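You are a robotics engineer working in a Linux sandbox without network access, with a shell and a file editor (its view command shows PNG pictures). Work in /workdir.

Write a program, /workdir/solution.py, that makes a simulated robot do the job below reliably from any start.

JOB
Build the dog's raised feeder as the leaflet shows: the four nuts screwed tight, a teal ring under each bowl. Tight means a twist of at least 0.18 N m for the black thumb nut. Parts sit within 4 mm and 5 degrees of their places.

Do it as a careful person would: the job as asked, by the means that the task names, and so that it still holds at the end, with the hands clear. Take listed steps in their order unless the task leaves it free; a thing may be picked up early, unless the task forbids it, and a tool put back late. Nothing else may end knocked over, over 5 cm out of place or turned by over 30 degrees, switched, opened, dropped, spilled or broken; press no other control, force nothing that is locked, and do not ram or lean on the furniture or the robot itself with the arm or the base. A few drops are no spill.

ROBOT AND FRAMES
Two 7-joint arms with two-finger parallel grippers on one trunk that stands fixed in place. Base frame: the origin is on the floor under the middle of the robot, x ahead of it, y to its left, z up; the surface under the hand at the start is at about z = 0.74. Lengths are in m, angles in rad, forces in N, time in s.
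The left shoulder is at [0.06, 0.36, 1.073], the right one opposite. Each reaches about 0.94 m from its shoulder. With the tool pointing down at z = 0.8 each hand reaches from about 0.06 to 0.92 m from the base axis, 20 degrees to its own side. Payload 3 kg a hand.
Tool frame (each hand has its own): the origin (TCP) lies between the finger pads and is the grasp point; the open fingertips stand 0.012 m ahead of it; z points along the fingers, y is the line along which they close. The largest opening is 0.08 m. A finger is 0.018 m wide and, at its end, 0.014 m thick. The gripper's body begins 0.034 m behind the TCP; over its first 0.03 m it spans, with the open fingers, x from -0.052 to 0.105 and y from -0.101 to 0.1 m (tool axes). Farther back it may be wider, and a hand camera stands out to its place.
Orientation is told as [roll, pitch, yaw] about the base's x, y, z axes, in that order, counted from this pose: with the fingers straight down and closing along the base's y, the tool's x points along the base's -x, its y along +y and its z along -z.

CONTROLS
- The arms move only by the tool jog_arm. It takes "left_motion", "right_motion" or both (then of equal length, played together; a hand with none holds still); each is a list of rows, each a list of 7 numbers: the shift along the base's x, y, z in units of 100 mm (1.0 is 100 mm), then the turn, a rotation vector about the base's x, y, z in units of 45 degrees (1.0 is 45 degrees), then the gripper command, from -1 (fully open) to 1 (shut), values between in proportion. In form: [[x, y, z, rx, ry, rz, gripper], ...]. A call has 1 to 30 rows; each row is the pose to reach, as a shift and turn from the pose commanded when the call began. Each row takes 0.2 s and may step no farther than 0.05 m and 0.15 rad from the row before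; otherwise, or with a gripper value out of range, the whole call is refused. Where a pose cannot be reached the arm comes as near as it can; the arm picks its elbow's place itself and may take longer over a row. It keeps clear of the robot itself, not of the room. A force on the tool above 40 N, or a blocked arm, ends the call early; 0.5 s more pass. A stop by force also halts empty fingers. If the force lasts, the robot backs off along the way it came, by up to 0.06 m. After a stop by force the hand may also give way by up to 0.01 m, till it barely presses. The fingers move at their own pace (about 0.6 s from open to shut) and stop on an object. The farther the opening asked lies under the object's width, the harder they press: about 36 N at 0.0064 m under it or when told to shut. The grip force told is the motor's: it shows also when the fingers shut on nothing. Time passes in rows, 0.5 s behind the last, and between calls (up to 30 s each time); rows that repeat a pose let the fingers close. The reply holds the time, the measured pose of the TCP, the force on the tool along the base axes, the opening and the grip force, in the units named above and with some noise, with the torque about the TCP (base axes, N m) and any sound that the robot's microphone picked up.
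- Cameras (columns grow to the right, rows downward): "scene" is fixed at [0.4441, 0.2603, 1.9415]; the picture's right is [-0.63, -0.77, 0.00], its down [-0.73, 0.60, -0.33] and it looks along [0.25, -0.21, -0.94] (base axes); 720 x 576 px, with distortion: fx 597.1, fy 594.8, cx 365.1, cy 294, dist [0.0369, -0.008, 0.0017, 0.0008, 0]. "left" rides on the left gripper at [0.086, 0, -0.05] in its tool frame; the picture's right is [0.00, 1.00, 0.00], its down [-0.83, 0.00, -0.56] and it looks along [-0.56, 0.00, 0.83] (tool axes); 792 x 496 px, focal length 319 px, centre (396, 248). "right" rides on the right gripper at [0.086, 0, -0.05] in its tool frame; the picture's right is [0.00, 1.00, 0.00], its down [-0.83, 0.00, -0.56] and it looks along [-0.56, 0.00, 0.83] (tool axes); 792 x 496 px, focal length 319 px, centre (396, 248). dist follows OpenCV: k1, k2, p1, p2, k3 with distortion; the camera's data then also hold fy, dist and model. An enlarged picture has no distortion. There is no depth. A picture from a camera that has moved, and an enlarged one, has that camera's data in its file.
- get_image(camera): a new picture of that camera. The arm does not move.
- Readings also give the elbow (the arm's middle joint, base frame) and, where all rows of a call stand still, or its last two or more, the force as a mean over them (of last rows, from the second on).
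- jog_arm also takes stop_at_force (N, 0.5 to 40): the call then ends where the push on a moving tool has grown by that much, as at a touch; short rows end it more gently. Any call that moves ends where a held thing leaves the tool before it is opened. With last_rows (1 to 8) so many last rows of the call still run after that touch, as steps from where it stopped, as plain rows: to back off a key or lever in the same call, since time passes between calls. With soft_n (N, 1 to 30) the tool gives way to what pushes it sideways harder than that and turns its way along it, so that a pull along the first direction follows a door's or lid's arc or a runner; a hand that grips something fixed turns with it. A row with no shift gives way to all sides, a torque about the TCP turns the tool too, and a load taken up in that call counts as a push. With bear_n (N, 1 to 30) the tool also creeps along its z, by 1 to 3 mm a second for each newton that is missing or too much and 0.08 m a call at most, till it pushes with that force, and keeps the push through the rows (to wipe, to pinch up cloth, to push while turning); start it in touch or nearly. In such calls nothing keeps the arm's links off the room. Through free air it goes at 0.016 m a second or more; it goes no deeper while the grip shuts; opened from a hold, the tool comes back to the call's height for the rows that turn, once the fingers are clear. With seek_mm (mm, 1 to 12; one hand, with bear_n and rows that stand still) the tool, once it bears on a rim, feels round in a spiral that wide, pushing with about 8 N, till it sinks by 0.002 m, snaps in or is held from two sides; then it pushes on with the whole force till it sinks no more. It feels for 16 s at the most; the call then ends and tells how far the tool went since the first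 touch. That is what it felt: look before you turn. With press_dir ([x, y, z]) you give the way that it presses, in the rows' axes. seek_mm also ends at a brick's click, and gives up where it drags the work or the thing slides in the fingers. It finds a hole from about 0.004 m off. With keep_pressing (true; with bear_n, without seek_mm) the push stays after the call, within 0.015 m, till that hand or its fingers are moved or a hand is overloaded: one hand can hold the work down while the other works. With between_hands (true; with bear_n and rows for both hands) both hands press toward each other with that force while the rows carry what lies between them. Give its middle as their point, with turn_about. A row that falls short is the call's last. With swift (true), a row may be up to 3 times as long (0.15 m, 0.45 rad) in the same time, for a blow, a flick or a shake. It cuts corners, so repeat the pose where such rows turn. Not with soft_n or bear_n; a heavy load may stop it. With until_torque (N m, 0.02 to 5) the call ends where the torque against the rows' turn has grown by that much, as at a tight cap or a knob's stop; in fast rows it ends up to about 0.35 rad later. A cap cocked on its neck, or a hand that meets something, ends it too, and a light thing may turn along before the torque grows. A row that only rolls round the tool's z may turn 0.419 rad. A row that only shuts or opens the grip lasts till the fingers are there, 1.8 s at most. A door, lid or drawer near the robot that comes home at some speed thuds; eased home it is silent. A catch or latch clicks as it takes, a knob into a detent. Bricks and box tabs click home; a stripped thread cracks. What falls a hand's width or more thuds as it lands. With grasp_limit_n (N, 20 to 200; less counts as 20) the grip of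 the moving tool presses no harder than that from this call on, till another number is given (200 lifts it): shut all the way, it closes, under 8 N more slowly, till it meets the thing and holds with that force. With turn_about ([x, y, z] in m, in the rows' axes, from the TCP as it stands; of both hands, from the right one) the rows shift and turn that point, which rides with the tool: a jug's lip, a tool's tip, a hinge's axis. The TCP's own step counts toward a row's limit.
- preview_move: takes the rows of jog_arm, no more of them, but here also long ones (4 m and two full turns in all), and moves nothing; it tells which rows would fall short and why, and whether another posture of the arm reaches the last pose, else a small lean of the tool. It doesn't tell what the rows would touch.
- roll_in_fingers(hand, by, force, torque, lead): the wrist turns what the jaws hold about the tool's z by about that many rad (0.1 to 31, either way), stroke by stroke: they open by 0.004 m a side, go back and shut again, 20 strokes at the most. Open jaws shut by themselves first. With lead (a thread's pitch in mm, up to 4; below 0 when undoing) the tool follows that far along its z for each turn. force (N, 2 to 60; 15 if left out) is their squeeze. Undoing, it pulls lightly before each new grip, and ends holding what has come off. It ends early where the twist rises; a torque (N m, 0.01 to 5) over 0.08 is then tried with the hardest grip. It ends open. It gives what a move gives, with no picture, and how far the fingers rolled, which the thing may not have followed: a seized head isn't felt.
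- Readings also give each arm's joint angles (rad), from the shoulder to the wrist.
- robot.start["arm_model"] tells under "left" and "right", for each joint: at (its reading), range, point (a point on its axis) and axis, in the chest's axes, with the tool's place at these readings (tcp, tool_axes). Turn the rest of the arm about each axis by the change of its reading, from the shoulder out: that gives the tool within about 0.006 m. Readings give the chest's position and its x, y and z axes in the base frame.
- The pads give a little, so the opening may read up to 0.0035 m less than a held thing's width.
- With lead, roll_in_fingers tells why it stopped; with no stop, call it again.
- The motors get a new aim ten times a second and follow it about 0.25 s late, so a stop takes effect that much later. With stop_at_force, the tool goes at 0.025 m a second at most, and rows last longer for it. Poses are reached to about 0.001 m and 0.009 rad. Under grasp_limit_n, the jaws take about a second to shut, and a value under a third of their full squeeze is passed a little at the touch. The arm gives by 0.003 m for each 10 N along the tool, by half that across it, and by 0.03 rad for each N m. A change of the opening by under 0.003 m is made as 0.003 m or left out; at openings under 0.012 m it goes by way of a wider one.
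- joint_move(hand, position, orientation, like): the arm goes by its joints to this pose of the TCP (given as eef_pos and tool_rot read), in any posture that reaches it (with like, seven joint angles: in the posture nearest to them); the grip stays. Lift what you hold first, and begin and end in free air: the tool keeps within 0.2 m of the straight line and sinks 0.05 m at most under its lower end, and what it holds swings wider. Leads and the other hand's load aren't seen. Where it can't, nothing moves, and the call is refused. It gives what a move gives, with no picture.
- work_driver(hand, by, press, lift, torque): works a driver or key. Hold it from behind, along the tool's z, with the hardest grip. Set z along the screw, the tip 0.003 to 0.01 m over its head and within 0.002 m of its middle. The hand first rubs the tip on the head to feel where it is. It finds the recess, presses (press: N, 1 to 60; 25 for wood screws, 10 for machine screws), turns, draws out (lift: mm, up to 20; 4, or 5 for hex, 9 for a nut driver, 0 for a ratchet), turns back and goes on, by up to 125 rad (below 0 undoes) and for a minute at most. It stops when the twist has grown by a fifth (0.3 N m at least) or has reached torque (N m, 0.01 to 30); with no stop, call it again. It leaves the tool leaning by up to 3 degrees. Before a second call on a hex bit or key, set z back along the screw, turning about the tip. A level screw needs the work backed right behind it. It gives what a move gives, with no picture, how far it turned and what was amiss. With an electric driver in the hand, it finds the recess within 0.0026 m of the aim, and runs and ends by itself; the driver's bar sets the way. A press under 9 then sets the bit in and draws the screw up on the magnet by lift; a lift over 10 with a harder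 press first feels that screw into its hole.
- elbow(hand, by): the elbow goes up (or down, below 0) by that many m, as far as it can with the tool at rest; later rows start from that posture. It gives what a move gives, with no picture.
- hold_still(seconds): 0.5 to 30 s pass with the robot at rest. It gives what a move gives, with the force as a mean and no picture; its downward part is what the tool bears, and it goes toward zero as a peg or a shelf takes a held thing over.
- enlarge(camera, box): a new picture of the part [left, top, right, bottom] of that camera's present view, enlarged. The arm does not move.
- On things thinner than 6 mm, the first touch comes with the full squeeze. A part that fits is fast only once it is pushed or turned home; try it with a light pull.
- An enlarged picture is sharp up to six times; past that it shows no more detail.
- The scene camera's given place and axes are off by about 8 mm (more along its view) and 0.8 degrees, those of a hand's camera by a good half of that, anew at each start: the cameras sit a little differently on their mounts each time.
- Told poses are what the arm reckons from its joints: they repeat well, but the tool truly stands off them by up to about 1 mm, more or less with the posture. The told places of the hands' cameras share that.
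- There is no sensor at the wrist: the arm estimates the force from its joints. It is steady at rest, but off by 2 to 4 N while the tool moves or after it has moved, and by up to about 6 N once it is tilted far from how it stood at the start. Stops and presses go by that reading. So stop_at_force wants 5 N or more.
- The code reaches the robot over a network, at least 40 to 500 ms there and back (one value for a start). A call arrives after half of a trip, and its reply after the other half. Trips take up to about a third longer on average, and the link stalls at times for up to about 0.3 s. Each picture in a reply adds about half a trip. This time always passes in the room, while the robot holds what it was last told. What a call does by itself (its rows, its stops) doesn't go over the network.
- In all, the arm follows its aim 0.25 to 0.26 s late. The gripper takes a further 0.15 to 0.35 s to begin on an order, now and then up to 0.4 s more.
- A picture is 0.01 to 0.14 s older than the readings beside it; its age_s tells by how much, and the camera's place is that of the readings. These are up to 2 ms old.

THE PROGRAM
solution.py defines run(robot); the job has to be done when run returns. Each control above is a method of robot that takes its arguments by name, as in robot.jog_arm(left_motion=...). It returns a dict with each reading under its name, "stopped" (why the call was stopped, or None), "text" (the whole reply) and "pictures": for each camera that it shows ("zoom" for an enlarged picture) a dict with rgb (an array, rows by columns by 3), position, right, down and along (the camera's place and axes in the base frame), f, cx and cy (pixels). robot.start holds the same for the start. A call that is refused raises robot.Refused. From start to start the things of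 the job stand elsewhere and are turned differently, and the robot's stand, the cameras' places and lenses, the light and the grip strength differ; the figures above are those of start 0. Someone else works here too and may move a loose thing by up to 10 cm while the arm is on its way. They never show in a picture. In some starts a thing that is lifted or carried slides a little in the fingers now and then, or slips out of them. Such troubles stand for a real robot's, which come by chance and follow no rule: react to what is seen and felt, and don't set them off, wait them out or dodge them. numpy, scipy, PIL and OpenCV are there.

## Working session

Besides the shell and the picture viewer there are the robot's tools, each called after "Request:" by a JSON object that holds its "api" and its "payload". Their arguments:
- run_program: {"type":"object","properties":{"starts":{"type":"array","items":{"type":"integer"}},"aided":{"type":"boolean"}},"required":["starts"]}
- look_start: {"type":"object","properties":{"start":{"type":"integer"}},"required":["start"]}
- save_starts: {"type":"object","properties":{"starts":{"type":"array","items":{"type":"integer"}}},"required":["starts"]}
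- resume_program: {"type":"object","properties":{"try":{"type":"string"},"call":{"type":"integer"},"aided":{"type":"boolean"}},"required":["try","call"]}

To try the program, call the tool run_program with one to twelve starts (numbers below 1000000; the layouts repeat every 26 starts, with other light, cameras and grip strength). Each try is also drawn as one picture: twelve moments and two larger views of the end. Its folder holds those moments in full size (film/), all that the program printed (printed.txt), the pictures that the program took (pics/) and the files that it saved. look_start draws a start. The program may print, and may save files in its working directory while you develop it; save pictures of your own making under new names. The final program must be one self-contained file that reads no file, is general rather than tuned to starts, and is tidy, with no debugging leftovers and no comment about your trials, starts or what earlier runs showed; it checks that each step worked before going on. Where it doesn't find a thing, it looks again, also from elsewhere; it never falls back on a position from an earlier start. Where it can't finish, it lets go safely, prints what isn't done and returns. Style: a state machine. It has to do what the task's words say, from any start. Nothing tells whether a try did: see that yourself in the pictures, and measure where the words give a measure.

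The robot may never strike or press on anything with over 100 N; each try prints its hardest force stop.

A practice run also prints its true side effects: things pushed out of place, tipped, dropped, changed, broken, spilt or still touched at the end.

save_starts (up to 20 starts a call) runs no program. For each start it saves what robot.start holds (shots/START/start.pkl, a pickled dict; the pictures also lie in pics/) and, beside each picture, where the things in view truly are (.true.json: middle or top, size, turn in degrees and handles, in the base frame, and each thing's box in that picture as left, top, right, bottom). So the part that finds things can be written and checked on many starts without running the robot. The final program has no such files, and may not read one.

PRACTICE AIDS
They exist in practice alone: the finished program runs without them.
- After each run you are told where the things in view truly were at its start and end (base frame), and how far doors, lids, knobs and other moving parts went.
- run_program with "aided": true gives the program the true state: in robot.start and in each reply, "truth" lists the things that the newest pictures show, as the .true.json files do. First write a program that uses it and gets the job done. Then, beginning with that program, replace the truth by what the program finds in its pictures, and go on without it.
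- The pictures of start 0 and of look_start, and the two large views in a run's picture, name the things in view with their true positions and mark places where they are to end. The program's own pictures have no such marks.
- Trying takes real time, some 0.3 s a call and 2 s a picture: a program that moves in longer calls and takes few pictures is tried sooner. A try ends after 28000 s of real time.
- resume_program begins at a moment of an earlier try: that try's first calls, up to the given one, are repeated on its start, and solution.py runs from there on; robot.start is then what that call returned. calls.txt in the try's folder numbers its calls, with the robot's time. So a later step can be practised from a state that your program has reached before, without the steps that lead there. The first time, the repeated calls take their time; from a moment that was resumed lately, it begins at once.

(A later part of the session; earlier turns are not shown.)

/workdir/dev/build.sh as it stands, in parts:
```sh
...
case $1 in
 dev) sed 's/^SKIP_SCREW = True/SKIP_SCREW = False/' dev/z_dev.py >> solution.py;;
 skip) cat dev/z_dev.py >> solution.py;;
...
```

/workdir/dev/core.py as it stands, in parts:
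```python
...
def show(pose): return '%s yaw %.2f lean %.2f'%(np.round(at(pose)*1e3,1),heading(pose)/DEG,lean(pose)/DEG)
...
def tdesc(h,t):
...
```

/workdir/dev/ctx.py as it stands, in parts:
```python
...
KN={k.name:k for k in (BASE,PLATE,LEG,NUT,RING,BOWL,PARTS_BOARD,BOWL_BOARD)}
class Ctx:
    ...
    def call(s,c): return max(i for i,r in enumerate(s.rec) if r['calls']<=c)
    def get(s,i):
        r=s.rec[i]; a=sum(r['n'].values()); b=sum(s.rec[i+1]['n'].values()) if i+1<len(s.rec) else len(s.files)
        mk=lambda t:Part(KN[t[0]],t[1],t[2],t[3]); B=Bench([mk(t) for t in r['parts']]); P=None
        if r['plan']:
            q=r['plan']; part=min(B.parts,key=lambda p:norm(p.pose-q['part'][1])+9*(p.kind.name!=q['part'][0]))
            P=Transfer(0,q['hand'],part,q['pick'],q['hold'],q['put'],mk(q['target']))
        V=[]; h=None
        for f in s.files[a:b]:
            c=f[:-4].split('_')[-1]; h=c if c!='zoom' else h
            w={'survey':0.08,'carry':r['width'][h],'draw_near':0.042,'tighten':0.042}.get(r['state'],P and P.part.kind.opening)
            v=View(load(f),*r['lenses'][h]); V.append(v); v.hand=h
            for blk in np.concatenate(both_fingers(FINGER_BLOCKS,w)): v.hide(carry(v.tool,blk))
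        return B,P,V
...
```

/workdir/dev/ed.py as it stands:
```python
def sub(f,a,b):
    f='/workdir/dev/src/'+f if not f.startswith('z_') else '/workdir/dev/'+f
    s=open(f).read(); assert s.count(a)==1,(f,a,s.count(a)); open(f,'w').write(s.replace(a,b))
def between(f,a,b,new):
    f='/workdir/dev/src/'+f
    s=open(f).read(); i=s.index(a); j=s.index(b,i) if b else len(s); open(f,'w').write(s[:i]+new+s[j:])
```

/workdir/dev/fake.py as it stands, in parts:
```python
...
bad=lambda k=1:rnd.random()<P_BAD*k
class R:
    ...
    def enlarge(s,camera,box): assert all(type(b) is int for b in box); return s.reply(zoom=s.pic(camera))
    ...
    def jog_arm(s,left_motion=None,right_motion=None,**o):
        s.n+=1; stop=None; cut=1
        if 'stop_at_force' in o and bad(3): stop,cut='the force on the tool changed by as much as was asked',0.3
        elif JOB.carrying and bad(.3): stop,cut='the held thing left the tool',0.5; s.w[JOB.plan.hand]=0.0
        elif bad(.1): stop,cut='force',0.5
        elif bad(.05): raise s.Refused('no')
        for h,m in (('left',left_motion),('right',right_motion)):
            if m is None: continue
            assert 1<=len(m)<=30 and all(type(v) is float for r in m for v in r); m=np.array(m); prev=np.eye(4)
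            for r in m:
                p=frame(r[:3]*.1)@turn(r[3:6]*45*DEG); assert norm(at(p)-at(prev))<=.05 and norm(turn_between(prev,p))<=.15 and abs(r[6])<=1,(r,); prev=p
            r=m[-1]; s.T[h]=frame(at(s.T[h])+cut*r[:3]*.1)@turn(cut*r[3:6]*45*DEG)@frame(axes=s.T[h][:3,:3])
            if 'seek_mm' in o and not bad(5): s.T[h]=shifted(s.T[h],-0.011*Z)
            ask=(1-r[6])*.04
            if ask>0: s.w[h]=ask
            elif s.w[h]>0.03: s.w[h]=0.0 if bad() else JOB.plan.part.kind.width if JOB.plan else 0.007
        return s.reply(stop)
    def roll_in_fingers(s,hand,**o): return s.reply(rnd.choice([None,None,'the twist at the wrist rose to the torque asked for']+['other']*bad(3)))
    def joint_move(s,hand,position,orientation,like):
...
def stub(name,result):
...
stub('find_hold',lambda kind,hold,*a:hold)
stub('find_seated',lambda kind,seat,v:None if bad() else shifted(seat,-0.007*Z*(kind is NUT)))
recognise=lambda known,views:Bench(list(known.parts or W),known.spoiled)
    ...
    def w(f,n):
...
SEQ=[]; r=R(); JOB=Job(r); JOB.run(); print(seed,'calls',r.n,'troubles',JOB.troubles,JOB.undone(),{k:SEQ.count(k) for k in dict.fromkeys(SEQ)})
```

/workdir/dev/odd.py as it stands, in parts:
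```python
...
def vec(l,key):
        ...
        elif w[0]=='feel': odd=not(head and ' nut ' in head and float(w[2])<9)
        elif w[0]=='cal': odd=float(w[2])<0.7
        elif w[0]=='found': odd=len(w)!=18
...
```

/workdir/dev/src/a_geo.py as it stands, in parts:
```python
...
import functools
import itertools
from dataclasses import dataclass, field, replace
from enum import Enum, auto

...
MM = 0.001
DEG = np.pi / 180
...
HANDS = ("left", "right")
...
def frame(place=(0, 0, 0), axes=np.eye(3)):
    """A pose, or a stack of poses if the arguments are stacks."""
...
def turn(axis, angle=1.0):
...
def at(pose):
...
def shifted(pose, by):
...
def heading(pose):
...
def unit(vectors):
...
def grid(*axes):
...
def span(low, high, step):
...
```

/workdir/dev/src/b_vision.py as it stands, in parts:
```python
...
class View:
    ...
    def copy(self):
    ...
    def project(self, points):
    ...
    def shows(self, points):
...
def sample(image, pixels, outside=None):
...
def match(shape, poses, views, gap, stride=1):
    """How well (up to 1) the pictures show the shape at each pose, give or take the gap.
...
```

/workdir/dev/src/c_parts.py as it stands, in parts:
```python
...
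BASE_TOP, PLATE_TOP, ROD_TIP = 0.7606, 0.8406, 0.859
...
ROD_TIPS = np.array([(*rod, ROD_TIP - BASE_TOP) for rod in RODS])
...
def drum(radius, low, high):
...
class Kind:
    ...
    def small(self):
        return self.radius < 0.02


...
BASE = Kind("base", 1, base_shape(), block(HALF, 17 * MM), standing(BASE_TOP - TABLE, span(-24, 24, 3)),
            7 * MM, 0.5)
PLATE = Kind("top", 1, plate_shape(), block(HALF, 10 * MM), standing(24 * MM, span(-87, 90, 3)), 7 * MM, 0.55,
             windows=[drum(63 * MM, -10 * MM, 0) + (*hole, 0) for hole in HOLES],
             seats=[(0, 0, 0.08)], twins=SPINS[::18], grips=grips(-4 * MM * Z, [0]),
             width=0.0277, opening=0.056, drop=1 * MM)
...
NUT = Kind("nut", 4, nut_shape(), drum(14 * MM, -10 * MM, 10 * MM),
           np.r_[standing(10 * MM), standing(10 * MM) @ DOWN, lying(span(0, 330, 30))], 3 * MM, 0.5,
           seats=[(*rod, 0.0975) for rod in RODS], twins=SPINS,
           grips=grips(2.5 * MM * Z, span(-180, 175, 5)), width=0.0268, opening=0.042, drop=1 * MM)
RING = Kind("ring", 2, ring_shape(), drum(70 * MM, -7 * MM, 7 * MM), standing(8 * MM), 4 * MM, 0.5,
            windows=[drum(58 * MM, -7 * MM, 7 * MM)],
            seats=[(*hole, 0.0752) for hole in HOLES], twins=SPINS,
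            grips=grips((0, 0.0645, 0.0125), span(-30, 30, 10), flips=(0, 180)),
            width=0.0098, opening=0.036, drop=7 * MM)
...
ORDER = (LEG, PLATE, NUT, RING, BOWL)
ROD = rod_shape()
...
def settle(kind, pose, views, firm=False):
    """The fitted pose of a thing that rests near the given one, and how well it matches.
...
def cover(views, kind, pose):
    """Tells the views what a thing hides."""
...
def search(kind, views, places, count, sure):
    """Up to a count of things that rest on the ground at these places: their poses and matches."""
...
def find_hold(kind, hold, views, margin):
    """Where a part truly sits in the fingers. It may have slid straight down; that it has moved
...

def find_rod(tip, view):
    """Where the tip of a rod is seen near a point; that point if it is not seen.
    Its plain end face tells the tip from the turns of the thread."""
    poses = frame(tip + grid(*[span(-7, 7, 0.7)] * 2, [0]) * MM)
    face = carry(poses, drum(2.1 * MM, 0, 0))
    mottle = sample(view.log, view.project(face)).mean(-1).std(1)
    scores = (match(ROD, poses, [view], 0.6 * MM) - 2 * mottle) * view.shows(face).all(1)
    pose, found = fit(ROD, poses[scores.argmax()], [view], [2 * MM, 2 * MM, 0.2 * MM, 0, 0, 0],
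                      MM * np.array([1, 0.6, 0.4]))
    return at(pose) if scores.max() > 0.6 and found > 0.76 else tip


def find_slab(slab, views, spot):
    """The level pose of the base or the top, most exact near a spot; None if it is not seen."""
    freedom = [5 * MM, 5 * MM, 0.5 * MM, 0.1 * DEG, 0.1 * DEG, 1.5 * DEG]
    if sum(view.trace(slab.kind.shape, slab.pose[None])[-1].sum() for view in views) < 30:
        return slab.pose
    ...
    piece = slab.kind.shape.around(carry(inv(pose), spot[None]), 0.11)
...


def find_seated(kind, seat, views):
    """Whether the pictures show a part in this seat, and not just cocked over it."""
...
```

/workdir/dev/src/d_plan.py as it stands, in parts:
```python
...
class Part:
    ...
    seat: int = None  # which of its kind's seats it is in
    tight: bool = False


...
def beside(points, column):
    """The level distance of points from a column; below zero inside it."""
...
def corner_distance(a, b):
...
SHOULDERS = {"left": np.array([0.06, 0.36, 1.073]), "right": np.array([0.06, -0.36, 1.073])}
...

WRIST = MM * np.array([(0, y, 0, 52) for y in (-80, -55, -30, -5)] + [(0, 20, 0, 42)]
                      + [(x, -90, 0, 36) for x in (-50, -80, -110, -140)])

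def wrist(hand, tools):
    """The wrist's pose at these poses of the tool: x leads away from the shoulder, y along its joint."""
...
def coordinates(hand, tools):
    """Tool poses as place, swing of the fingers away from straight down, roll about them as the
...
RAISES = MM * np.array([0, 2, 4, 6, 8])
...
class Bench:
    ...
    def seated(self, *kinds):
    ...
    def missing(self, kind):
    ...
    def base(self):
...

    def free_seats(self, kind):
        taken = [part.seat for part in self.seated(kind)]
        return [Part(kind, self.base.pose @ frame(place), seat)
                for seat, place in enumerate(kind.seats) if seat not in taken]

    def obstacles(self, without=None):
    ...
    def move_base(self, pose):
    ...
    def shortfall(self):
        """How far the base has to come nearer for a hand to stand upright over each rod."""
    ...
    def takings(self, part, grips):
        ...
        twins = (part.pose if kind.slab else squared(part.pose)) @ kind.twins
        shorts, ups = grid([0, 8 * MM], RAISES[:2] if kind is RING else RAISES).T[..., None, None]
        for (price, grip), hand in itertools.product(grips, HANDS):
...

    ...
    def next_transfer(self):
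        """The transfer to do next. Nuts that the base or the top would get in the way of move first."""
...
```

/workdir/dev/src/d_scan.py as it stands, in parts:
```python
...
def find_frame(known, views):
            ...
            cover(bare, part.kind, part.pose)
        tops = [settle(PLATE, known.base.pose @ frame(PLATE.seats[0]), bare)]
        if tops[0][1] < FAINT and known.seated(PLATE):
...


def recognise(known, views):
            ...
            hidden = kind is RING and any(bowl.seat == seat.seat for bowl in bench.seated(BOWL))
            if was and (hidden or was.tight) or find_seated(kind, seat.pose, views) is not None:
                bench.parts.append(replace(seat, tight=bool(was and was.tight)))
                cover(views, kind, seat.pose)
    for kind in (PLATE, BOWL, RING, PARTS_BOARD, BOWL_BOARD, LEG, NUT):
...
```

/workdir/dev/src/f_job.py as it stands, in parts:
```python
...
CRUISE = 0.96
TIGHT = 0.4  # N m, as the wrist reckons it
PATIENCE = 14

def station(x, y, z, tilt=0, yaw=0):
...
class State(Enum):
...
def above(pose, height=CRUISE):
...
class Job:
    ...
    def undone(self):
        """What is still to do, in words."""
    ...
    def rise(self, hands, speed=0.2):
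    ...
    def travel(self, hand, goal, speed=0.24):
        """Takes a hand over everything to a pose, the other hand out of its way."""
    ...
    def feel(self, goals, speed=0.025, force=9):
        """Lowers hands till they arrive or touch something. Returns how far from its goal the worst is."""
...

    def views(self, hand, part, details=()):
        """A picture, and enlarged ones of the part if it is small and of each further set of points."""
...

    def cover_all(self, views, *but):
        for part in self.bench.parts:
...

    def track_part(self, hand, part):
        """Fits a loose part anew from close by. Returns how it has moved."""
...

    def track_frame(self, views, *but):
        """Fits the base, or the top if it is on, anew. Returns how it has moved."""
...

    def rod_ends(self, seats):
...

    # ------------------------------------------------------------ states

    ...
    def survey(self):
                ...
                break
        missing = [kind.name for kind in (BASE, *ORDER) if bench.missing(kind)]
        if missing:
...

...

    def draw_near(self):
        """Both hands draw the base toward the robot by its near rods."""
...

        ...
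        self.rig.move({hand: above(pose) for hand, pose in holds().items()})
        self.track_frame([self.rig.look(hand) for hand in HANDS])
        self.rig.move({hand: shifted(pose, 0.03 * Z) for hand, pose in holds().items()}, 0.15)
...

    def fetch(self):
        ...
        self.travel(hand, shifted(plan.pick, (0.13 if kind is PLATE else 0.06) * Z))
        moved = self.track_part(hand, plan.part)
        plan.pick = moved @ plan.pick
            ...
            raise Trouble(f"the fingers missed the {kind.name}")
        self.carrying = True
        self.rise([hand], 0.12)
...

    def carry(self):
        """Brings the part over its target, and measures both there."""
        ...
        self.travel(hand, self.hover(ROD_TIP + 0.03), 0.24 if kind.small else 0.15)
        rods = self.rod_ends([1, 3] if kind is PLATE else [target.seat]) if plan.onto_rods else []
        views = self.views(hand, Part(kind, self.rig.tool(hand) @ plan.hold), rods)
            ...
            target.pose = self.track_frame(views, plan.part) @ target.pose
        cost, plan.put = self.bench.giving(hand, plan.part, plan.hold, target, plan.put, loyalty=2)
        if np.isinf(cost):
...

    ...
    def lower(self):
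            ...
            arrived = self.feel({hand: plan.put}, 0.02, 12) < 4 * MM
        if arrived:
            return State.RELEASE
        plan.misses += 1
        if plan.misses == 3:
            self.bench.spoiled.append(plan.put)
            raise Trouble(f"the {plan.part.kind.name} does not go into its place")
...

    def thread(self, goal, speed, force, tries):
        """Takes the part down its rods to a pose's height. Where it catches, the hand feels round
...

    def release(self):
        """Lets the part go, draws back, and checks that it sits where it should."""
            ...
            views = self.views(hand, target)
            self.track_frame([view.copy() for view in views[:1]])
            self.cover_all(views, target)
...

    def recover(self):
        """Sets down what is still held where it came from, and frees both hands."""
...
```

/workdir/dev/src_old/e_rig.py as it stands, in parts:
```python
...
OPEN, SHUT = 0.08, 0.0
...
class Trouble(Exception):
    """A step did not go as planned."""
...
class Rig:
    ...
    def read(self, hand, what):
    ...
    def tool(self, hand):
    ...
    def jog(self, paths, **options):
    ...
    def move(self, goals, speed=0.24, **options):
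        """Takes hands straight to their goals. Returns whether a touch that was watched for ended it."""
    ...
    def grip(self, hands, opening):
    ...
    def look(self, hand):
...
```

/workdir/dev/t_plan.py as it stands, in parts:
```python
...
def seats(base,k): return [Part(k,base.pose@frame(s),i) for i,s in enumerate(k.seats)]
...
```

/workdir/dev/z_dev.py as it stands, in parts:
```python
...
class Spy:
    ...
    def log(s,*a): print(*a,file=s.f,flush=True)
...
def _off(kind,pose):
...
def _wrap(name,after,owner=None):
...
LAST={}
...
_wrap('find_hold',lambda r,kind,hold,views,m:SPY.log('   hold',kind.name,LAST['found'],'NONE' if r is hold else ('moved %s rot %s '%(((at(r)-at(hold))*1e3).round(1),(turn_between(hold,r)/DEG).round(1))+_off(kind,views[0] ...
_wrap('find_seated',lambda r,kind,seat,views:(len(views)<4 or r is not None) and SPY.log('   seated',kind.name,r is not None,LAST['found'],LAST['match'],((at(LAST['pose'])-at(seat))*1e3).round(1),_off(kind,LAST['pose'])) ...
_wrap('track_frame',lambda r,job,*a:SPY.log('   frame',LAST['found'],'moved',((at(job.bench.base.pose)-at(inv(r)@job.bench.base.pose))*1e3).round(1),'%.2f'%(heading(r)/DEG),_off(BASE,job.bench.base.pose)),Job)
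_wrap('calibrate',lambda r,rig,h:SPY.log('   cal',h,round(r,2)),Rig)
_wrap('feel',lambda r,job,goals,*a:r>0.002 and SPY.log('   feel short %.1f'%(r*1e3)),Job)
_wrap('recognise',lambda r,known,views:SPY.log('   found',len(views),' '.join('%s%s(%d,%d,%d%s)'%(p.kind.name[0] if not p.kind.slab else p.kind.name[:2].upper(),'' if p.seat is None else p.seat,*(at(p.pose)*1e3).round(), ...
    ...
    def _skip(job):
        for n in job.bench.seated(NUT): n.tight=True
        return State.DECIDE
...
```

```bash
cd /workdir/dev && export OMP_NUM_THREADS=1 OPENBLAS_NUM_THREADS=1 && cat t_wrist.py; grep -n "leant" -r ../runs/*/log.txt ../runs/*/calls.txt ../runs/*/printed.txt | cut -c1-300; sed -n 155,165p ../runs/016_start81/calls.txt | cut -c1-250; python - <<'E'
from ctx import *
C=Ctx('016_start81')
for c in (161,182):
    i=C.call(c); B,P,V=C.get(i); T=P.pick
    print(C.rec[i]['state'],P.hand,P.part.kind.name,show(T),tdesc(P.hand,T),at(B.base.pose).round(3))
    W=wrist(P.hand,T[None])[0]; print(W.round(3))
    ob=B.obstacles(P.part)
    for name,pts,rad in (('hand',carry(T,HAND[:,:3]),HAND[:,3]),('wrist',carry(W,WRIST[:,:3]),WRIST[:,3])):
        for col in ob:
            d=corner_distance(beside(pts,col),pts[:,2]-col[-1])-rad
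            if d.min()<0.04: j=d.argmin(); print(name,col.round(3),'d %.1f'%(d.min()*1e3),(HAND if name=='hand' else WRIST)[j]*1e3,pts[j].round(3), 'rod tip in tool',(carry(inv(T),np.array([[col[0],col[1],col[-1]]]))*1e3).round(0),'in wrist',(carry(inv(W),np.array([[col[0],col[1],col[-1]]]))*1e3).round(0))
E
```

```text
from core import *
R=pickle.load(open('../runs/013_start73/rec.pkl','rb')); M=R['model']['left']
def fk(q):
    T=frame((0,0,1.073)); out=[]
    for i in range(7):
        p=np.array(M['point'][i]); a=unit(np.array(M['axis'][i]))
        out.append((carry(T,p[None])[0],T[:3,:3]@a))
        T=T@frame(p)@turn(a,q[i]-M['at'][i])@frame(-p)
    return out,T@frame(M['tcp'],np.array(M['tool_axes']).T)
ims=[]
for r in R['rec']:
    J,t=fk(r['q']); print('fk err',(at(t)-at(r['tool'])).round(4),'W',J[5][0].round(3),'model W',wrist('left',r['tool'][None])[0].round(3),'axis6',J[5][1].round(2),'axis5',J[4][1].round(2),'elbow',J[3][0].round(3))
    for cam in ('right','scene'):
        v=View(r[cam],R['lenses']['right'][0] if cam=='right' else MOUNT)
        im=r[cam]['rgb'][...,::-1].copy(); k=2; im=cv2.resize(im,None,fx=k,fy=k,interpolation=cv2.INTER_CUBIC)
        def dots(P,col):
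            for p in v.project(P): cv2.circle(im,tuple(((p+.5)*k).astype(int)),1,col,-1)
        W,a6=J[5]; a5=J[4][1]; b=np.cross(a5,a6); A=np.linspace(0,2*np.pi,60)[:,None]
        for off,rad,col in ((-.05,.05,(0,0,255)),(0,.05,(0,255,0)),(.05,.05,(255,0,0)),(.12,.04,(255,0,255)),(-.12,.04,(0,255,255))):
            dots(W+off*a6+rad*(np.cos(A)*a5+np.sin(A)*b),col)
        dots(W+np.linspace(0,.38,39)[:,None]*a5,(0,255,0))
        c=((v.project(W[None])[0]+.5)*k).astype(int); im=cv2.copyMakeBorder(im,600,600,600,600,0); c+=600
        h=(330,240) if cam=='right' else (165,120)
        ims.append(cv2.resize(im[c[1]-h[1]:c[1]+h[1],c[0]-h[0]:c[0]+h[0]],(660,480)))
cv2.imwrite('s1.png',np.vstack([np.hstack(ims[:2]),np.hstack(ims[2:])]))
../runs/016_start81/log.txt:46:     | 161 jog_arm the left wrist leant on something, up to 9 N {'l': ([0.9302, 0.2198, 0.7634], [-0.5, 1.8, -2.7])}
../runs/016_start81/log.txt:50:     | 162 jog_arm the left wrist leant on something, up to 10 N {'l': ([0.9302, 0.2198, 0.7634], [-0.5, 1.8, -2.7]), 'r': ([0.4499, -0.4799, 1.0794], [-1.2, -0.6, -0.3])}
../runs/016_start81/log.txt:51:     | 163 jog_arm the left wrist leant on something, up to 12 N {'l': ([0.9292, 0.2206, 0.9572], [-0.4, -1.1, -3.0])}
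../runs/016_start81/log.txt:60:     | 182 jog_arm the left wrist leant on something, up to 8 N {'l': ([0.9299, 0.2196, 0.7623], [-0.7, 2.5, -0.8])}
../runs/016_start81/log.txt:62:     | 183 jog_arm the left wrist leant on something, up to 14 N {'l': ([0.9289, 0.2181, 0.7622], [0.6, 0.4, -0.4])}
../runs/016_start81/log.txt:63:     | 184 jog_arm the left wrist leant on something, up to 12 N {'l': ([0.9288, 0.2198, 0.9582], [0.3, 0.0, -0.2])}
155 288.6 s jog_arm
156 294.3 s jog_arm
157 296.4 s jog_arm
158 296.7 s get_image
159 297.1 s enlarge
160 298.6 s jog_arm
161 301.4 s jog_arm
162 303.1 s jog_arm
163 306.2 s jog_arm
164 311.8 s jog_arm
165 312.1 s get_image
recover left nut [929.4 220.3 760.5] yaw 10.00 lean 140.00 tilt 40 dir   19 roll -161 [0.706 0.132 0.761]
[[ 0.944  0.271  0.19   0.735]
 [-0.174  0.895 -0.411  0.235]
 [-0.281  0.354  0.892  0.872]
 [ 0.     0.     0.     1.   ]]
hand [0.776 0.292 0.    0.    0.    0.004 0.859] d 27.8 [   0.  -70. -130.   30.] [0.835 0.275 0.86 ] rod tip in tool [[ -43.  -97. -165.]] in wrist [[ 33.  58. -27.]]
hand [0.763 0.484 0.001 0.185 0.145 0.    0.748] d 38.4 [-14. -94. -42.  10.] [0.876 0.306 0.784] rod tip in tool [[ -99. -289.  -67.]] in wrist [[  18.  186. -207.]]
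hand [0.776 0.292 0.    0.    0.    0.014 0.831] d 26.1 [   0.  -70. -130.   30.] [0.835 0.275 0.86 ] rod tip in tool [[ -61.  -97. -143.]] in wrist [[ 40.  47. -52.]]
wrist [0.706 0.132 0.004 0.09  0.18  0.    0.761] d 30.9 [  0. -80.   0.  52.] [0.713 0.164 0.844] rod tip in tool [[-180.   48. -151.]] in wrist [[  23. -140.  -62.]]
wrist [0.776 0.292 0.    0.    0.    0.004 0.859] d 10.8 [ 0. 20.  0. 42.] [0.74  0.253 0.879] rod tip in tool [[ -43.  -97. -165.]] in wrist [[ 33.  58. -27.]]
wrist [0.776 0.292 0.    0.    0.    0.014 0.831] d 20.1 [ 0. 20.  0. 42.] [0.74  0.253 0.879] rod tip in tool [[ -61.  -97. -143.]] in wrist [[ 40.  47. -52.]]
fetch left nut [927.6 218.9 760.5] yaw 10.00 lean 140.00 tilt 40 dir   19 roll -161 [0.706 0.131 0.761]
[[ 0.943  0.274  0.189  0.733]
 [-0.177  0.893 -0.413  0.234]
 [-0.282  0.356  0.891  0.872]
 [ 0.     0.     0.     1.   ]]
hand [0.775 0.292 0.    0.    0.    0.004 0.859] d 26.7 [   0.  -70. -130.   30.] [0.833 0.273 0.86 ] rod tip in tool [[ -42.  -98. -164.]] in wrist [[ 34.  59. -27.]]
hand [ 0.775  0.292 -2.746  0.     0.     0.014  0.831] d 25.2 [   0.  -70. -130.   30.] [0.833 0.273 0.86 ] rod tip in tool [[ -60.  -98. -142.]] in wrist [[ 42.  48. -53.]]
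hand [0.763 0.484 0.    0.185 0.145 0.    0.748] d 39.2 [-14. -94. -42.  10.] [0.874 0.305 0.784] rod tip in tool [[ -97. -290.  -65.]] in wrist [[  19.  187. -208.]]
wrist [0.706 0.131 0.005 0.09  0.18  0.    0.761] d 30.9 [  0. -80.   0.  52.] [0.711 0.163 0.843] rod tip in tool [[-179.   48. -150.]] in wrist [[  24. -139.  -62.]]
wrist [0.775 0.292 0.    0.    0.    0.004 0.859] d 12.3 [ 0. 20.  0. 42.] [0.738 0.252 0.879] rod tip in tool [[ -42.  -98. -164.]] in wrist [[ 34.  59. -27.]]
wrist [ 0.775  0.292 -2.746  0.     0.     0.014  0.831] d 21.2 [ 0. 20.  0. 42.] [0.738 0.252 0.879] rod tip in tool [[ -60.  -98. -142.]] in wrist [[ 42.  48. -53.]]
```

```bash
cd /workdir/dev && export OMP_NUM_THREADS=1 OPENBLAS_NUM_THREADS=1 && cat t_seq.py t_far.py && cp -r src src_mid && python - <<'E'
from ed import *
sub('d_plan.py','''WRIST = MM * np.array([(0, y, 0, 52) for y in (-80, -55, -30, -5)] + [(0, 20, 0, 42)]
                      + [(x, -90, 0, 36) for x in (-50, -80, -110, -140)])''','''WRIST = MM * np.array([(0, y, 0, 52) for y in (-80, -50, -20, 10, 38)]
                      + [(x, -90, 0, 36) for x in (-50, -80, -110, -140)])''')
sub('d_plan.py','grid([0, 8 * MM], RAISES','grid([0, 8 * MM, 13 * MM][:2 + kind.small], RAISES')
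E
time python t_seq.py
```

```text
from core import *
import time, sys
from multiprocessing import Pool
def one(s):
    B=Bench(world(s)); out=[]; t0=time.time(); worst=0
    for step in range(30):
        if not any(B.free_seats(k) for k in ORDER): break
        t=time.time(); p=B.next_transfer(); worst=max(worst,time.time()-t)
        if p is None:
            if B.shortfall():
                out.append('DRAW%d%s'%(B.shortfall()*1e3,'!!' if any(map(B.in_the_way,B.loose(LEG,NUT))) else '')); B.move_base(B.drawn_base().pose); continue
            out.append('STUCK '+' '.join(show(q.pose) for q in B.loose(next(k for k in ORDER if B.free_seats(k))))); break
        tilt=lambda T:np.arccos(min(1,-T[2,2]))/DEG
        out.append('%s%s%s:%.0f/%.0f'%(p.hand[0].upper(),{'top':'t'}.get(p.part.kind.name,p.part.kind.name[0]),'P' if p.target.seat is None else p.target.seat,p.cost,tilt(p.put)))
        B=B.changed(p.part,p.target)
    return '%d %.0fs/%.0fs '%(s,time.time()-t0,worst)+' '.join(out)
if __name__=='__main__':
    L=[int(a) for a in sys.argv[1:]] or range(26)
    for l in Pool(2).imap(one,L): print(l,flush=True)
from core import *
print(wrist('left',(frame((.9,.36,.8))@turn(Y,-.6)@DOWN)[None]).round(2))
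for s in (3,6,8,12,20,25,5,11,17,24,16,14):
    P=world(s); base=P[0]
    for p in P:
        if p.kind in (LEG,NUT) and at(p.pose)[0]>(0.9 if p.kind is NUT else 0.94):
            c=at(p.pose); az=np.arctan2(c[1]-.36,c[0]-.06)
            others=[q for q in P[1:] if q is not p and not (q.kind is LEG and p.kind is NUT) and not (q.kind is LEG and at(q.pose)[0]<0.92)]
            print(s,p.kind.name,c[:2])
            for short in (0,.005,.010):
                G=grid(span(15,55,2.5),span(-40,40,5),[0,180],[.0055,.007,.0085] if p.kind is NUT else [.028,.031])
                tools=frame(c+G[:,3:]*Z)@turn(Z,az+G[:,1]*DEG)@frame(-short*X)@turn(Y,-G[:,0]*DEG)@turn(Z,G[:,2]*DEG)@DOWN
                ok=np.isfinite(strain('left',tools)); o='   short %2d'%(short*1e3)
                for dx in (0,.03,.045,.06,.075,.09,.11):
                    if not ok.any(): break
                    b=Part(BASE,shifted(base.pose,-dx*X))
                    r=hand_clearance('left',tools[ok],p.kind.opening,columns([b]+others)); i=r.argmax()
                    o+=' | %3.0f t%2.0f d%3.0f %s'%(r[i]*1e3,*G[ok][i][:2],'U' if G[ok][i][2] else 'D')
                print(o)
0 14s/3s RnP:2/0 Ll0:2/0 Rl3:3/15 LnP:3/10 Ll1:3/20 DRAW38 Ll2:4/30 Lt0:1/0 Ln0:2/0 Ln1:2/5 Rn3:2/5 Ln2:2/0 Rr1:3/10 Lr0:3/0 Rb1:5/13 Rb0:5/13
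1 15s/3s LnP:2/0 Ll2:2/5 Ll0:3/5 Ll1:2/5 LnP:3/10 DRAW38 Ll3:3/25 Lt0:1/0 Ln0:2/0 Ln2:2/0 Ln1:2/5 Rn3:2/5 Rr1:2/0 Lr0:3/0 Rb1:5/13 Rb0:5/13
2 16s/4s Rl2:2/0 Ll0:2/0 Rl3:2/10 Ll1:3/20 DRAW20 Lt0:1/0 Ln0:2/0 Ln1:2/0 Rn3:4/20 Ln2:3/25 Rr1:3/0 Rr0:3/0 Rb1:5/13 Rb0:5/13
3 23s/4s Ll2:2/0 Ll0:2/0 LnP:2/0 Ll1:3/20 LnP:4/10 DRAW59 Ll3:4/35 LnP:11/45 Lt0:1/0 Rn2:2/0 Ln1:2/10 Ln0:2/0 Ln3:4/20 Rr1:3/10 Lr0:3/0 Rb1:5/13 Rb0:5/13
4 20s/5s LnP:2/0 Ll0:2/0 LnP:2/0 LnP:2/0 Ll2:2/5 Ll1:3/15 DRAW38 Ll3:4/35 Lt0:1/0 Ln0:2/0 Ln2:2/0 Ln1:2/0 Rn3:2/5 Rr1:3/0 Lr0:3/0 Rb1:5/13 Rb0:5/13
5 23s/6s Ll0:2/0 Rl2:2/0 RnP:2/0 Ll1:3/20 LnP:3/10 LnP:3/10 DRAW59 Ll3:8/45 Lt0:1/0 Ln1:2/0 Ln2:2/0 Rn3:2/5 Ln0:2/0 Rr1:2/0 Lr0:3/0 Rb1:5/13 Rb0:5/13
6 17s/3s LnP:2/0 Ll0:2/0 Rl2:2/0 Rl3:2/15 Ll1:3/20 DRAW38 LnP:10/35 Lt0:1/0 Ln0:2/0 Ln2:2/0 Ln1:3/15 Rn3:5/30 Rr1:2/0 Lr0:3/0 Rb1:5/13 Rb0:5/13
7 23s/5s Ll0:2/0 RnP:2/0 Ll2:2/5 Rl3:2/15 Ll1:3/20 LnP:7/15 DRAW38 Lt0:1/0 Ln1:2/0 Rn2:2/0 Ln0:2/0 Rn3:3/25 Rr1:3/10 Lr0:3/0 Rb1:5/13 Rb0:5/13
8 20s/3s RnP:2/0 LnP:2/5 Ll0:2/0 Ll2:3/5 Ll1:2/5 DRAW38 Ll3:3/25 LnP:9/30 Lt0:1/0 Rn2:2/0 Ln0:2/0 Ln1:3/25 Rn3:3/25 Rr1:3/0 Lr0:3/0 Rb1:5/13 Rb0:5/13
9 13s/3s RnP:2/0 Ll0:2/0 Ll2:3/5 Rl3:3/15 Ll1:3/20 DRAW38 Lt0:1/0 Ln0:2/0 Rn2:2/0 Rn3:2/10 Ln1:3/10 Rr1:3/0 Lr0:3/0 Rb1:5/13 Rb0:5/13
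10 15s/3s RnP:2/5 Ll0:2/5 Rl3:3/20 Ll1:3/20 Ll2:4/30 DRAW38 Lt0:1/0 Rn2:2/0 Ln1:2/0 Ln0:2/0 Rn3:3/20 Rr1:3/10 Lr0:3/0 Rb1:5/13 Rb0:5/13
11 25s/5s RnP:2/0 LnP:2/0 Ll0:2/0 Ll2:3/5 Ll1:3/20 DRAW38 Ll3:9/40 Lt0:1/0 Rn2:2/0 Ln0:2/0 Ln1:3/20 Rn3:6/45 Rr0:3/10 Rr1:3/0 Rb1:5/13 Rb0:5/13
12 26s/5s RnP:2/0 RnP:2/5 Ll0:2/0 Ll2:2/0 LnP:2/0 Ll1:2/5 Ll3:3/20 DRAW59 LnP:14/45 Lt0:1/0 Rn2:2/5 Ln0:2/0 Ln1:2/0 Ln3:4/25 Rr1:3/10 Lr0:3/0 Rb1:5/13 Rb0:7/16
13 11s/2s Ll2:2/5 Ll0:2/0 Rl3:3/15 Ll1:3/20 DRAW38 Lt0:1/0 Ln1:2/0 Ln2:2/0 Ln0:2/10 Rn3:4/25 Rr1:3/0 Lr0:3/0 Rb1:5/13 Rb0:5/13
14 10s/2s RnP:2/5 Ll0:2/0 Ll2:2/10 Rl3:3/30 DRAW88 Ll1:5/40 Lt0:1/0 Rn3:2/5 Ln0:3/0 Ln2:2/0 Ln1:3/15 Rr1:3/0 Rr0:3/0 Rb1:5/13 Rb0:5/13
15 9s/2s Ll0:2/0 Rl3:2/15 Ll1:3/20 Ll2:4/30 DRAW38 Lt0:1/0 Ln1:2/0 Ln2:2/0 Ln0:2/0 Rn3:3/25 Rr1:3/0 Lr0:3/0 Rb1:5/13 Rb0:5/13
16 24s/4s RnP:2/0 Ll0:2/0 LnP:2/0 Ll2:2/0 LnP:2/5 Ll1:3/20 DRAW59 Ll3:5/35 Lt0:1/0 Rn2:2/0 Ln0:2/0 Ln1:2/0 Rn3:4/25 Rr1:2/0 Lr0:3/0 Rb1:5/13 Rb0:5/13
17 17s/3s LnP:2/0 Ll0:2/0 Ll2:2/5 Ll1:3/20 DRAW38 Ll3:8/45 Lt0:1/0 Ln0:2/0 Ln1:2/5 Rn2:3/10 Rn3:3/25 Rr1:3/0 Lr0:3/0 Rb1:5/13 Rb0:5/13
18 17s/3s LnP:2/0 LnP:2/0 Ll0:2/0 Ll1:2/5 Ll2:3/20 DRAW20 Ll3:5/40 Lt0:1/0 Ln0:2/0 Ln1:2/0 Rn2:3/10 Rn3:3/15 Rr1:3/0 Rr0:3/0 Rb1:5/13 Rb0:5/13
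19 20s/3s Ll0:2/0 Rl3:2/15 Ll2:3/15 DRAW38 Ll1:4/30 Lt0:1/0 Ln1:2/0 Ln0:2/0 Rn3:4/30 Rn2:6/45 Rr1:2/0 Lr0:3/0 Rb1:5/13 Rb0:5/13
20 14s/3s LnP:2/0 Ll0:2/0 Ll1:3/20 DRAW59 Ll3:5/35 LnP:7/35 Rl2:12/40 Lt0:1/0 Ln0:2/0 Ln2:2/0 Ln1:2/5 Ln3:3/15 Lr0:3/0 Rr1:3/0 Rb1:5/13 Rb0:7/16
21 21s/4s RnP:2/5 Ll2:2/0 Ll0:2/5 LnP:2/5 Ll1:3/20 Rl3:4/30 DRAW38 Lt0:1/0 Rn2:2/5 Ln0:2/0 Ln1:2/0 Rn3:4/30 Rr1:3/0 Rr0:3/0 Rb1:5/13 Rb0:5/13
22 18s/4s LnP:2/0 Ll0:2/0 Ll2:2/5 LnP:2/0 Ll1:4/25 DRAW38 Ll3:4/30 Lt0:1/0 Ln1:2/0 Ln2:2/0 Ln0:2/0 Rn3:5/30 Rr1:3/0 Lr0:3/0 Rb1:5/13 Rb0:5/13
23 10s/3s Ll0:2/0 Ll2:2/0 LnP:2/0 Ll1:2/10 Ll3:3/25 DRAW59 Lt0:1/0 Ln2:2/0 Ln1:2/0 Ln0:2/0 Ln3:2/5 Lr0:3/0 Rr1:3/0 Rb1:5/13 Rb0:7/16
24 16s/4s LnP:2/0 RnP:2/5 Ll0:2/0 Ll2:2/10 Ll1:3/20 DRAW38 Ll3:6/45 Lt0:1/0 Ln2:2/0 Ln1:2/0 Ln0:2/0 Rn3:2/5 Rr1:3/0 Lr0:3/0 Rb1:5/13 Rb0:5/13
25 18s/4s LnP:2/0 RnP:2/5 Ll0:2/0 Ll2:2/10 Rl3:2/15 DRAW38 Ll1:4/30 LnP:4/25 Lt0:1/0 Ln2:2/0 Ln0:2/0 Rn3:2/5 Ln1:3/15 Rr1:2/0 Lr0:3/0 Rb1:5/13 Rb0:5/13
real	3m51.193s
user	7m31.944s
sys	0m0.250s
```

```bash
cd /workdir/dev && export OMP_NUM_THREADS=1 OPENBLAS_NUM_THREADS=1 && python - <<'E'
from ed import *
sub('a_geo.py','import itertools\n','import itertools\nimport re\n')
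between('c_parts.py','def find_rod(','def find_slab(','''def find_rod(tip, view):
    """Where the tip of a rod is seen near a point: that point if the picture leaves it open, None
    if no rod is there. Its plain end face tells the tip from the turns of the thread."""
    poses = frame(tip + grid(*[span(-7, 7, 0.7)] * 2, [0]) * MM)
    faces = carry(poses, drum(2.1 * MM, 0, 0))
    shown, mottle = view.shows(faces).all(1), sample(view.log, view.project(faces)).mean(-1).std(1)
    scores = shown * (match(ROD, poses, [view], 0.6 * MM) - 2 * mottle)
    pose, found = fit(ROD, poses[scores.argmax()], [view], [2 * MM, 2 * MM, 0.2 * MM, 0, 0, 0],
                      MM * np.array([1, 0.6, 0.4]))
    if scores.max() > 0.6 and found > 0.76 and unit(at(view.eye) - tip)[2] > 0.3:
        return at(pose)
    return None if scores.max() < 0.4 and shown.mean() > 0.7 else tip


''')
sub('d_plan.py','''    tight: bool = False
''','''    tries: int = 0    # how often a nut has been screwed
    down: bool = False
    tight: bool = False
''')
sub('d_plan.py','''    def free_seats(self, kind):
        taken = [part.seat for part in self.seated(kind)]
        return [Part(kind, self.base.pose @ frame(place), seat)
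                for seat, place in enumerate(kind.seats) if seat not in taken]
''','''    def seat(self, kind, number):
        return Part(kind, self.base.pose @ frame(kind.seats[number]), number)

    def free_seats(self, kind):
        taken = [part.seat for part in self.seated(kind)]
        return [self.seat(kind, number) for number in range(kind.count) if number not in taken]

    def nut_to_screw(self):
        """A nut that has just been put on; once all are on, each that is not yet tight in turn."""
        due = [nut for nut in self.seated(NUT) if not nut.tight and not (nut.tries and self.free_seats(NUT))]
        return min(due, key=lambda nut: nut.tries, default=None)
''')
sub('d_scan.py','''            if was and (hidden or was.tight) or find_seated(kind, seat.pose, views) is not None:
                bench.parts.append(replace(seat, tight=bool(was and was.tight)))
''','''            if was and (hidden or was.down) or find_seated(kind, seat.pose, views):
                bench.parts.append(replace(was or seat, pose=seat.pose))
''')
sub('d_scan.py','known.base.pose @ frame(PLATE.seats[0])','known.seat(PLATE, 0).pose')
between('e_rig.py','    def screw(','    def unwind(','''    def screw(self, hand, torque):
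        """Turns the nut between the fingers down its thread. Returns the twist at which that ended."""
        for _ in range(5):
            self.now = self.robot.roll_in_fingers(hand=hand, by=31, force=15, torque=torque, lead=1.25)
            self.aim[hand], stopped = self.tool(hand), self.now["stopped"]
            if stopped:
                slipped_at = re.search(r"slip.* ([\\d.]+) N m", stopped)
                return torque if "rose to the torque" in stopped else float(slipped_at[1]) if slipped_at else 0.0
        return 0.0

''')
sub('f_job.py','TIGHT = 0.4  # N m, as the wrist reckons it\n','''TWIST, LEAST_TWIST = 0.35, 0.26  # N m; well over the 0.18 asked for, as the wrist only estimates it
NUT_TOP = 0.861  # of a nut that is screwed down
FINGERTIPS = 12 * MM
JIGGLE = 2.5 * MM * np.repeat([X, -X, X, 0 * X, Y, -Y, Y, 0 * Y], 2, 0)
''')
between('f_job.py','    def views(','    def cover_all(','''    def seize(self, hand, pose, kind):
        """Lowers the open fingers round a part and shuts them on it."""
        self.rig.move({hand: shifted(pose, 0.04 * Z)}, 0.1)
        if self.feel({hand: pose}) > 3 * MM:
            self.bench.spoiled.append(pose)
            raise Trouble(f"the hand did not get to the {kind.name}")
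        self.rig.grip([hand], SHUT)
        if not max(kind.width - 4 * MM, 1.5 * MM) < self.rig.read(hand, "width") < kind.width + 4 * MM:
            self.bench.spoiled.append(pose)
            raise Trouble(f"the fingers missed the {kind.name}")

    def views(self, hand, part, rods=()):
        """A picture, and enlarged ones of the part if it is small and of the ends of these rods."""
        view, tips = self.rig.look(hand), carry(self.bench.base.pose, ROD_TIPS)
        details = [carry(part.pose, 1.5 * part.kind.body)] * part.kind.small
        details += [tips[rod] + drum(14 * MM, -20 * MM, 8 * MM) for rod in rods]
        return [view] + [self.rig.view(hand, self.rig.enlarge(hand, view, points)) for points in details]

''')
sub('c_parts.py','return self.radius < 0.02','return bool(self.radius < 0.02)')
between('f_job.py','    def track_frame(','    # ------------------------------------------------------------ states','''    def track_frame(self, views, spot, *but):
        """Fits the base, or the top if it is on, anew: most exactly near a spot."""
        slab = (self.bench.seated(PLATE) or [self.bench.base])[0]
        self.cover_all(views, slab, *but)
        pose = find_slab(slab, views, spot)
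        if pose is None:
            raise Trouble(f"the {slab.kind.name} is not where it was")
        self.bench.move_base(pose @ inv(slab.pose) @ self.bench.base.pose)

    def track_rod(self, view, rod):
        """Shifts the base to where a picture shows the tip of one of its rods."""
        self.cover_all([view], self.plan.part)
        tip = carry(self.bench.base.pose, ROD_TIPS)[rod]
        seen = find_rod(tip, view)
        if seen is None:
            raise Trouble("the rod is not where it was")
        self.bench.move_base(shifted(self.bench.base.pose, (seen - tip) * [1, 1, 0]))

''')
between('f_job.py','''        missing = [kind.name for kind in (BASE''','    def draw_near(','''        for kind in filter(bench.missing, (BASE, *ORDER)):
            print(f"Not found: {bench.missing(kind)} {kind.name}(s)")
        if bench.missing(BASE):
            return State.FINISH
        self.bench, self.surveyed = bench, True
        return State.DECIDE

    def decide(self):
        """Chooses the next step. Before it ends the job, done or not, it has all looked over."""
        surveyed, self.surveyed, self.plan = self.surveyed, False, None
        if self.bench.nut_to_screw():
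            return State.TIGHTEN
        if self.undone():
            self.plan = self.bench.next_transfer()
            if self.plan:
                return State.FETCH
            if self.bench.shortfall():
                return State.DRAW_NEAR
        return State.FINISH if surveyed else State.SURVEY

''')
s=open('src/f_job.py').read()
s=s.replace("self.track_frame([self.rig.look(hand) for hand in HANDS])","self.track_frame([self.rig.look(hand) for hand in HANDS], at(self.bench.base.pose))")
open('src/f_job.py','w').write(s)
between('f_job.py','''        moved = self.track_part(hand, plan.part)''','''        self.carrying = True''','''        plan.pick = self.track_part(hand, plan.part) @ plan.pick
        self.seize(hand, plan.pick, kind)
''')
between('f_job.py','''        rods = self.rod_ends(''','''        cost, plan.put =''','''        rods = ([1, 3] if kind is PLATE else [target.seat]) if plan.onto_rods else []
        views = self.views(hand, Part(kind, self.rig.tool(hand) @ plan.hold), rods)
        plan.hold = find_hold(kind, plan.hold, views, 0.03 if plan.misses else 0.2)
        cover(views, kind, views[0].tool @ plan.hold)
        if target.seat is not None:
            self.track_frame(views[:1], at(target.pose), plan.part)
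            if kind.small:
                self.track_rod(views[-1], target.seat)
            target.pose = self.bench.seat(kind, target.seat).pose
''')
sub('f_job.py','''        if arrived:
            return State.RELEASE
''','''        if arrived:
            if plan.target.seat is not None and plan.part.kind in (PLATE, RING):
                self.ease_home()
            return State.RELEASE
''')
sub('f_job.py','''    def release(self):''','''    def ease_home(self):
        """Moves the top or a ring to and fro in its seat, so that no edge of it stays caught.
        The top is pressed down lightly meanwhile, till it lies on the legs."""
        plan, rig = self.plan, self.rig
        pressed = plan.part.kind is PLATE
        middle = above(rig.aim[plan.hand], at(plan.put)[2] - pressed * 3 * MM)
        for _ in range(3):
            rig.jog({plan.hand: shifted(middle, JIGGLE)})
            if not pressed or at(rig.tool(plan.hand) @ plan.hold)[2] < PLATE_TOP + 1.5 * MM:
                break

    def release(self):''')
between('f_job.py','''            self.track_frame([view.copy() for view in views[:1]])''','    def recover(','''            self.track_frame([views[0].copy()], at(target.pose))
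            self.cover_all(views, target)
            if not find_seated(kind, target.pose, views):
                raise Trouble(f"the {kind.name} does not sit in its place")
        return State.DECIDE

    def tighten(self):
        """Screws a nut on with an upright hand till the twist is reached, then feels whether it is down.
        It counts as tight once two other nuts were down before it, so that the top cannot settle."""
        def over_nut(height):
            return station(*at(nut.pose)[:2], height, 0, coordinates(hand, nut.pose)[3] / DEG)

        nut, rig = self.bench.nut_to_screw(), self.rig
        hand = min(HANDS, key=lambda hand: norm(at(nut.pose) - SHOULDERS[hand]))
        nut.tries += 1
        rig.jaws[hand] = NUT.opening
        self.travel(hand, over_nut(0.92))
        self.track_frame([rig.look(hand)], at(nut.pose))
        self.seize(hand, over_nut(NUT_TOP + (-4 if nut.down else 3) * MM), NUT)
        twist = rig.screw(hand, TWIST)
        rig.grip([hand], NUT.opening)
        self.rise([hand])
        rig.unwind(hand, over_nut(CRUISE + 0.02))
        self.track_frame([rig.look(hand)], at(nut.pose))
        rig.jaws[hand] = SHUT
        rig.move({hand: over_nut(NUT_TOP + FINGERTIPS + 15 * MM)}, 0.1)
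        self.feel({hand: over_nut(NUT_TOP + FINGERTIPS - 2 * MM)}, 0.01, 6)
        height = at(rig.tool(hand))[2] - FINGERTIPS
        self.rise([hand])
        if twist < LEAST_TWIST or height > NUT_TOP + 2.5 * MM:
            raise Trouble(f"the nut stopped {(height - NUT_TOP) / MM:.0f} mm over its place at {twist} N m")
        nut.down = True
        nut.tight = sum(other.down for other in self.bench.seated(NUT)) > 2
        return State.DECIDE

''')
# dev wrapper and mock
s=open('z_dev.py').read()
s=s.replace("(len(views)<4 or r is not None) and SPY.log('   seated',kind.name,r is not None,","(len(views)<4 or r) and SPY.log('   seated',kind.name,bool(r),")
a=s.index("_wrap('track_frame'"); b=s.index("_wrap('calibrate'")
s=s[:a]+'''_wrap('find_slab',lambda r,slab,views,spot:SPY.log('   frame',LAST['found'],'NONE' if r is None else 'moved %s %.2f %s'%(((at(r)-at(slab.pose))*1e3).round(1),(heading(r)-heading(slab.pose))/DEG,_off(slab.kind,r))))
_wrap('find_rod',lambda r,tip,view:SPY.log('   rod',LAST['found'],LAST['match'],'NONE' if r is None else 'OPEN' if r is tip else 'moved %s'%((r-tip)*1e3).round(1)))
_wrap('ease_home',lambda r,job:SPY.log('   eased',job.plan.part.kind.name,'c%d'%SPY.calls,'z %.1f'%(1e3*(at(job.rig.tool(job.plan.hand)@job.plan.hold)[2]-at(job.plan.target.pose)[2])),job.rig.read(job.plan.hand,'contact_force'),job.rig.read(job.plan.hand,'torque')),Job)
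'''+s[b:]
s=s.replace("lambda r,job,goals,*a:r>0.002 and SPY.log('   feel short %.1f'%(r*1e3))","lambda r,job,goals,*a:SPY.log('   touch %.1f'%(1e3*(at(job.rig.tool(list(goals)[0]))[2]-FINGERTIPS-NUT_TOP)),job.rig.read(list(goals)[0],'contact_force')) if a==(0.01,6) else r>0.002 and SPY.log('   feel short %.1f'%(r*1e3))")
s=s.replace("n.tight=True","n.tight=n.down=True")
open('z_dev.py','w').write(s)
s=open('ctx.py').read().replace("Part(KN[t[0]],t[1],t[2],t[3])","Part(KN[t[0]],t[1],t[2],down=t[3],tight=t[3])"); open('ctx.py','w').write(s)
s=open('fake.py').read()
s=s.replace("stub('find_seated',lambda kind,seat,v:None if bad() else shifted(seat,-0.007*Z*(kind is NUT)))","stub('find_seated',lambda kind,seat,v:not bad())\nstub('find_rod',lambda tip,v:None if bad(.3) else tip+0.0001)")
s=s.replace("JOB.plan.part.kind.width if JOB.plan else 0.007","JOB.plan.part.kind.width if JOB.plan else 0.007 if SEQ[-1]=='DRA' else 0.027")
s=s.replace("+['other']*bad(3)","+['other','it turns too hard, or the strokes slip, at about 0.36 N m']*bad(3)")
open('fake.py','w').write(s)
s=open('odd.py').read()
s=s.replace("        elif w[0]=='cal'","        elif w[0]=='rod': odd='NONE' in l or max(map(abs,vec(l,'moved')))>3\n        elif w[0]=='touch': odd=abs(float(w[1]))>1.5\n        elif w[0]=='eased': odd=w[1]=='top' and float(w[4])>1\n        elif w[0]=='cal'")
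open('odd.py','w').write(s)
E
./build.sh dev; python fake.py 0 & python fake.py 13 0.04; wait
```

```text
1641 solution.py
tighten: the nut stopped -2 mm over its place at 0.0 N m
0 calls 312 troubles 1 [] {'CAL': 1, 'SUR': 3, 'DEC': 25, 'FET': 15, 'CAR': 15, 'LOW': 15, 'REL': 15, 'DRA': 1, 'TIG': 7, 'REC': 1, 'FIN': 1}
carry: the held thing left the tool
fetch: the hand did not get to the top
lower: force
recover: no
tighten: the nut stopped 10 mm over its place at 0.35 N m
fetch: force
fetch: the fingers missed the nut
fetch: force
release: the nut does not sit in its place
tighten: the fingers missed the nut
fetch: the hand did not get to the bowl
survey: no
13 calls 403 troubles 12 [] {'CAL': 1, 'SUR': 13, 'DEC': 31, 'FET': 20, 'CAR': 15, 'LOW': 14, 'REL': 13, 'REC': 12, 'DRA': 1, 'TIG': 8, 'FIN': 1}
```

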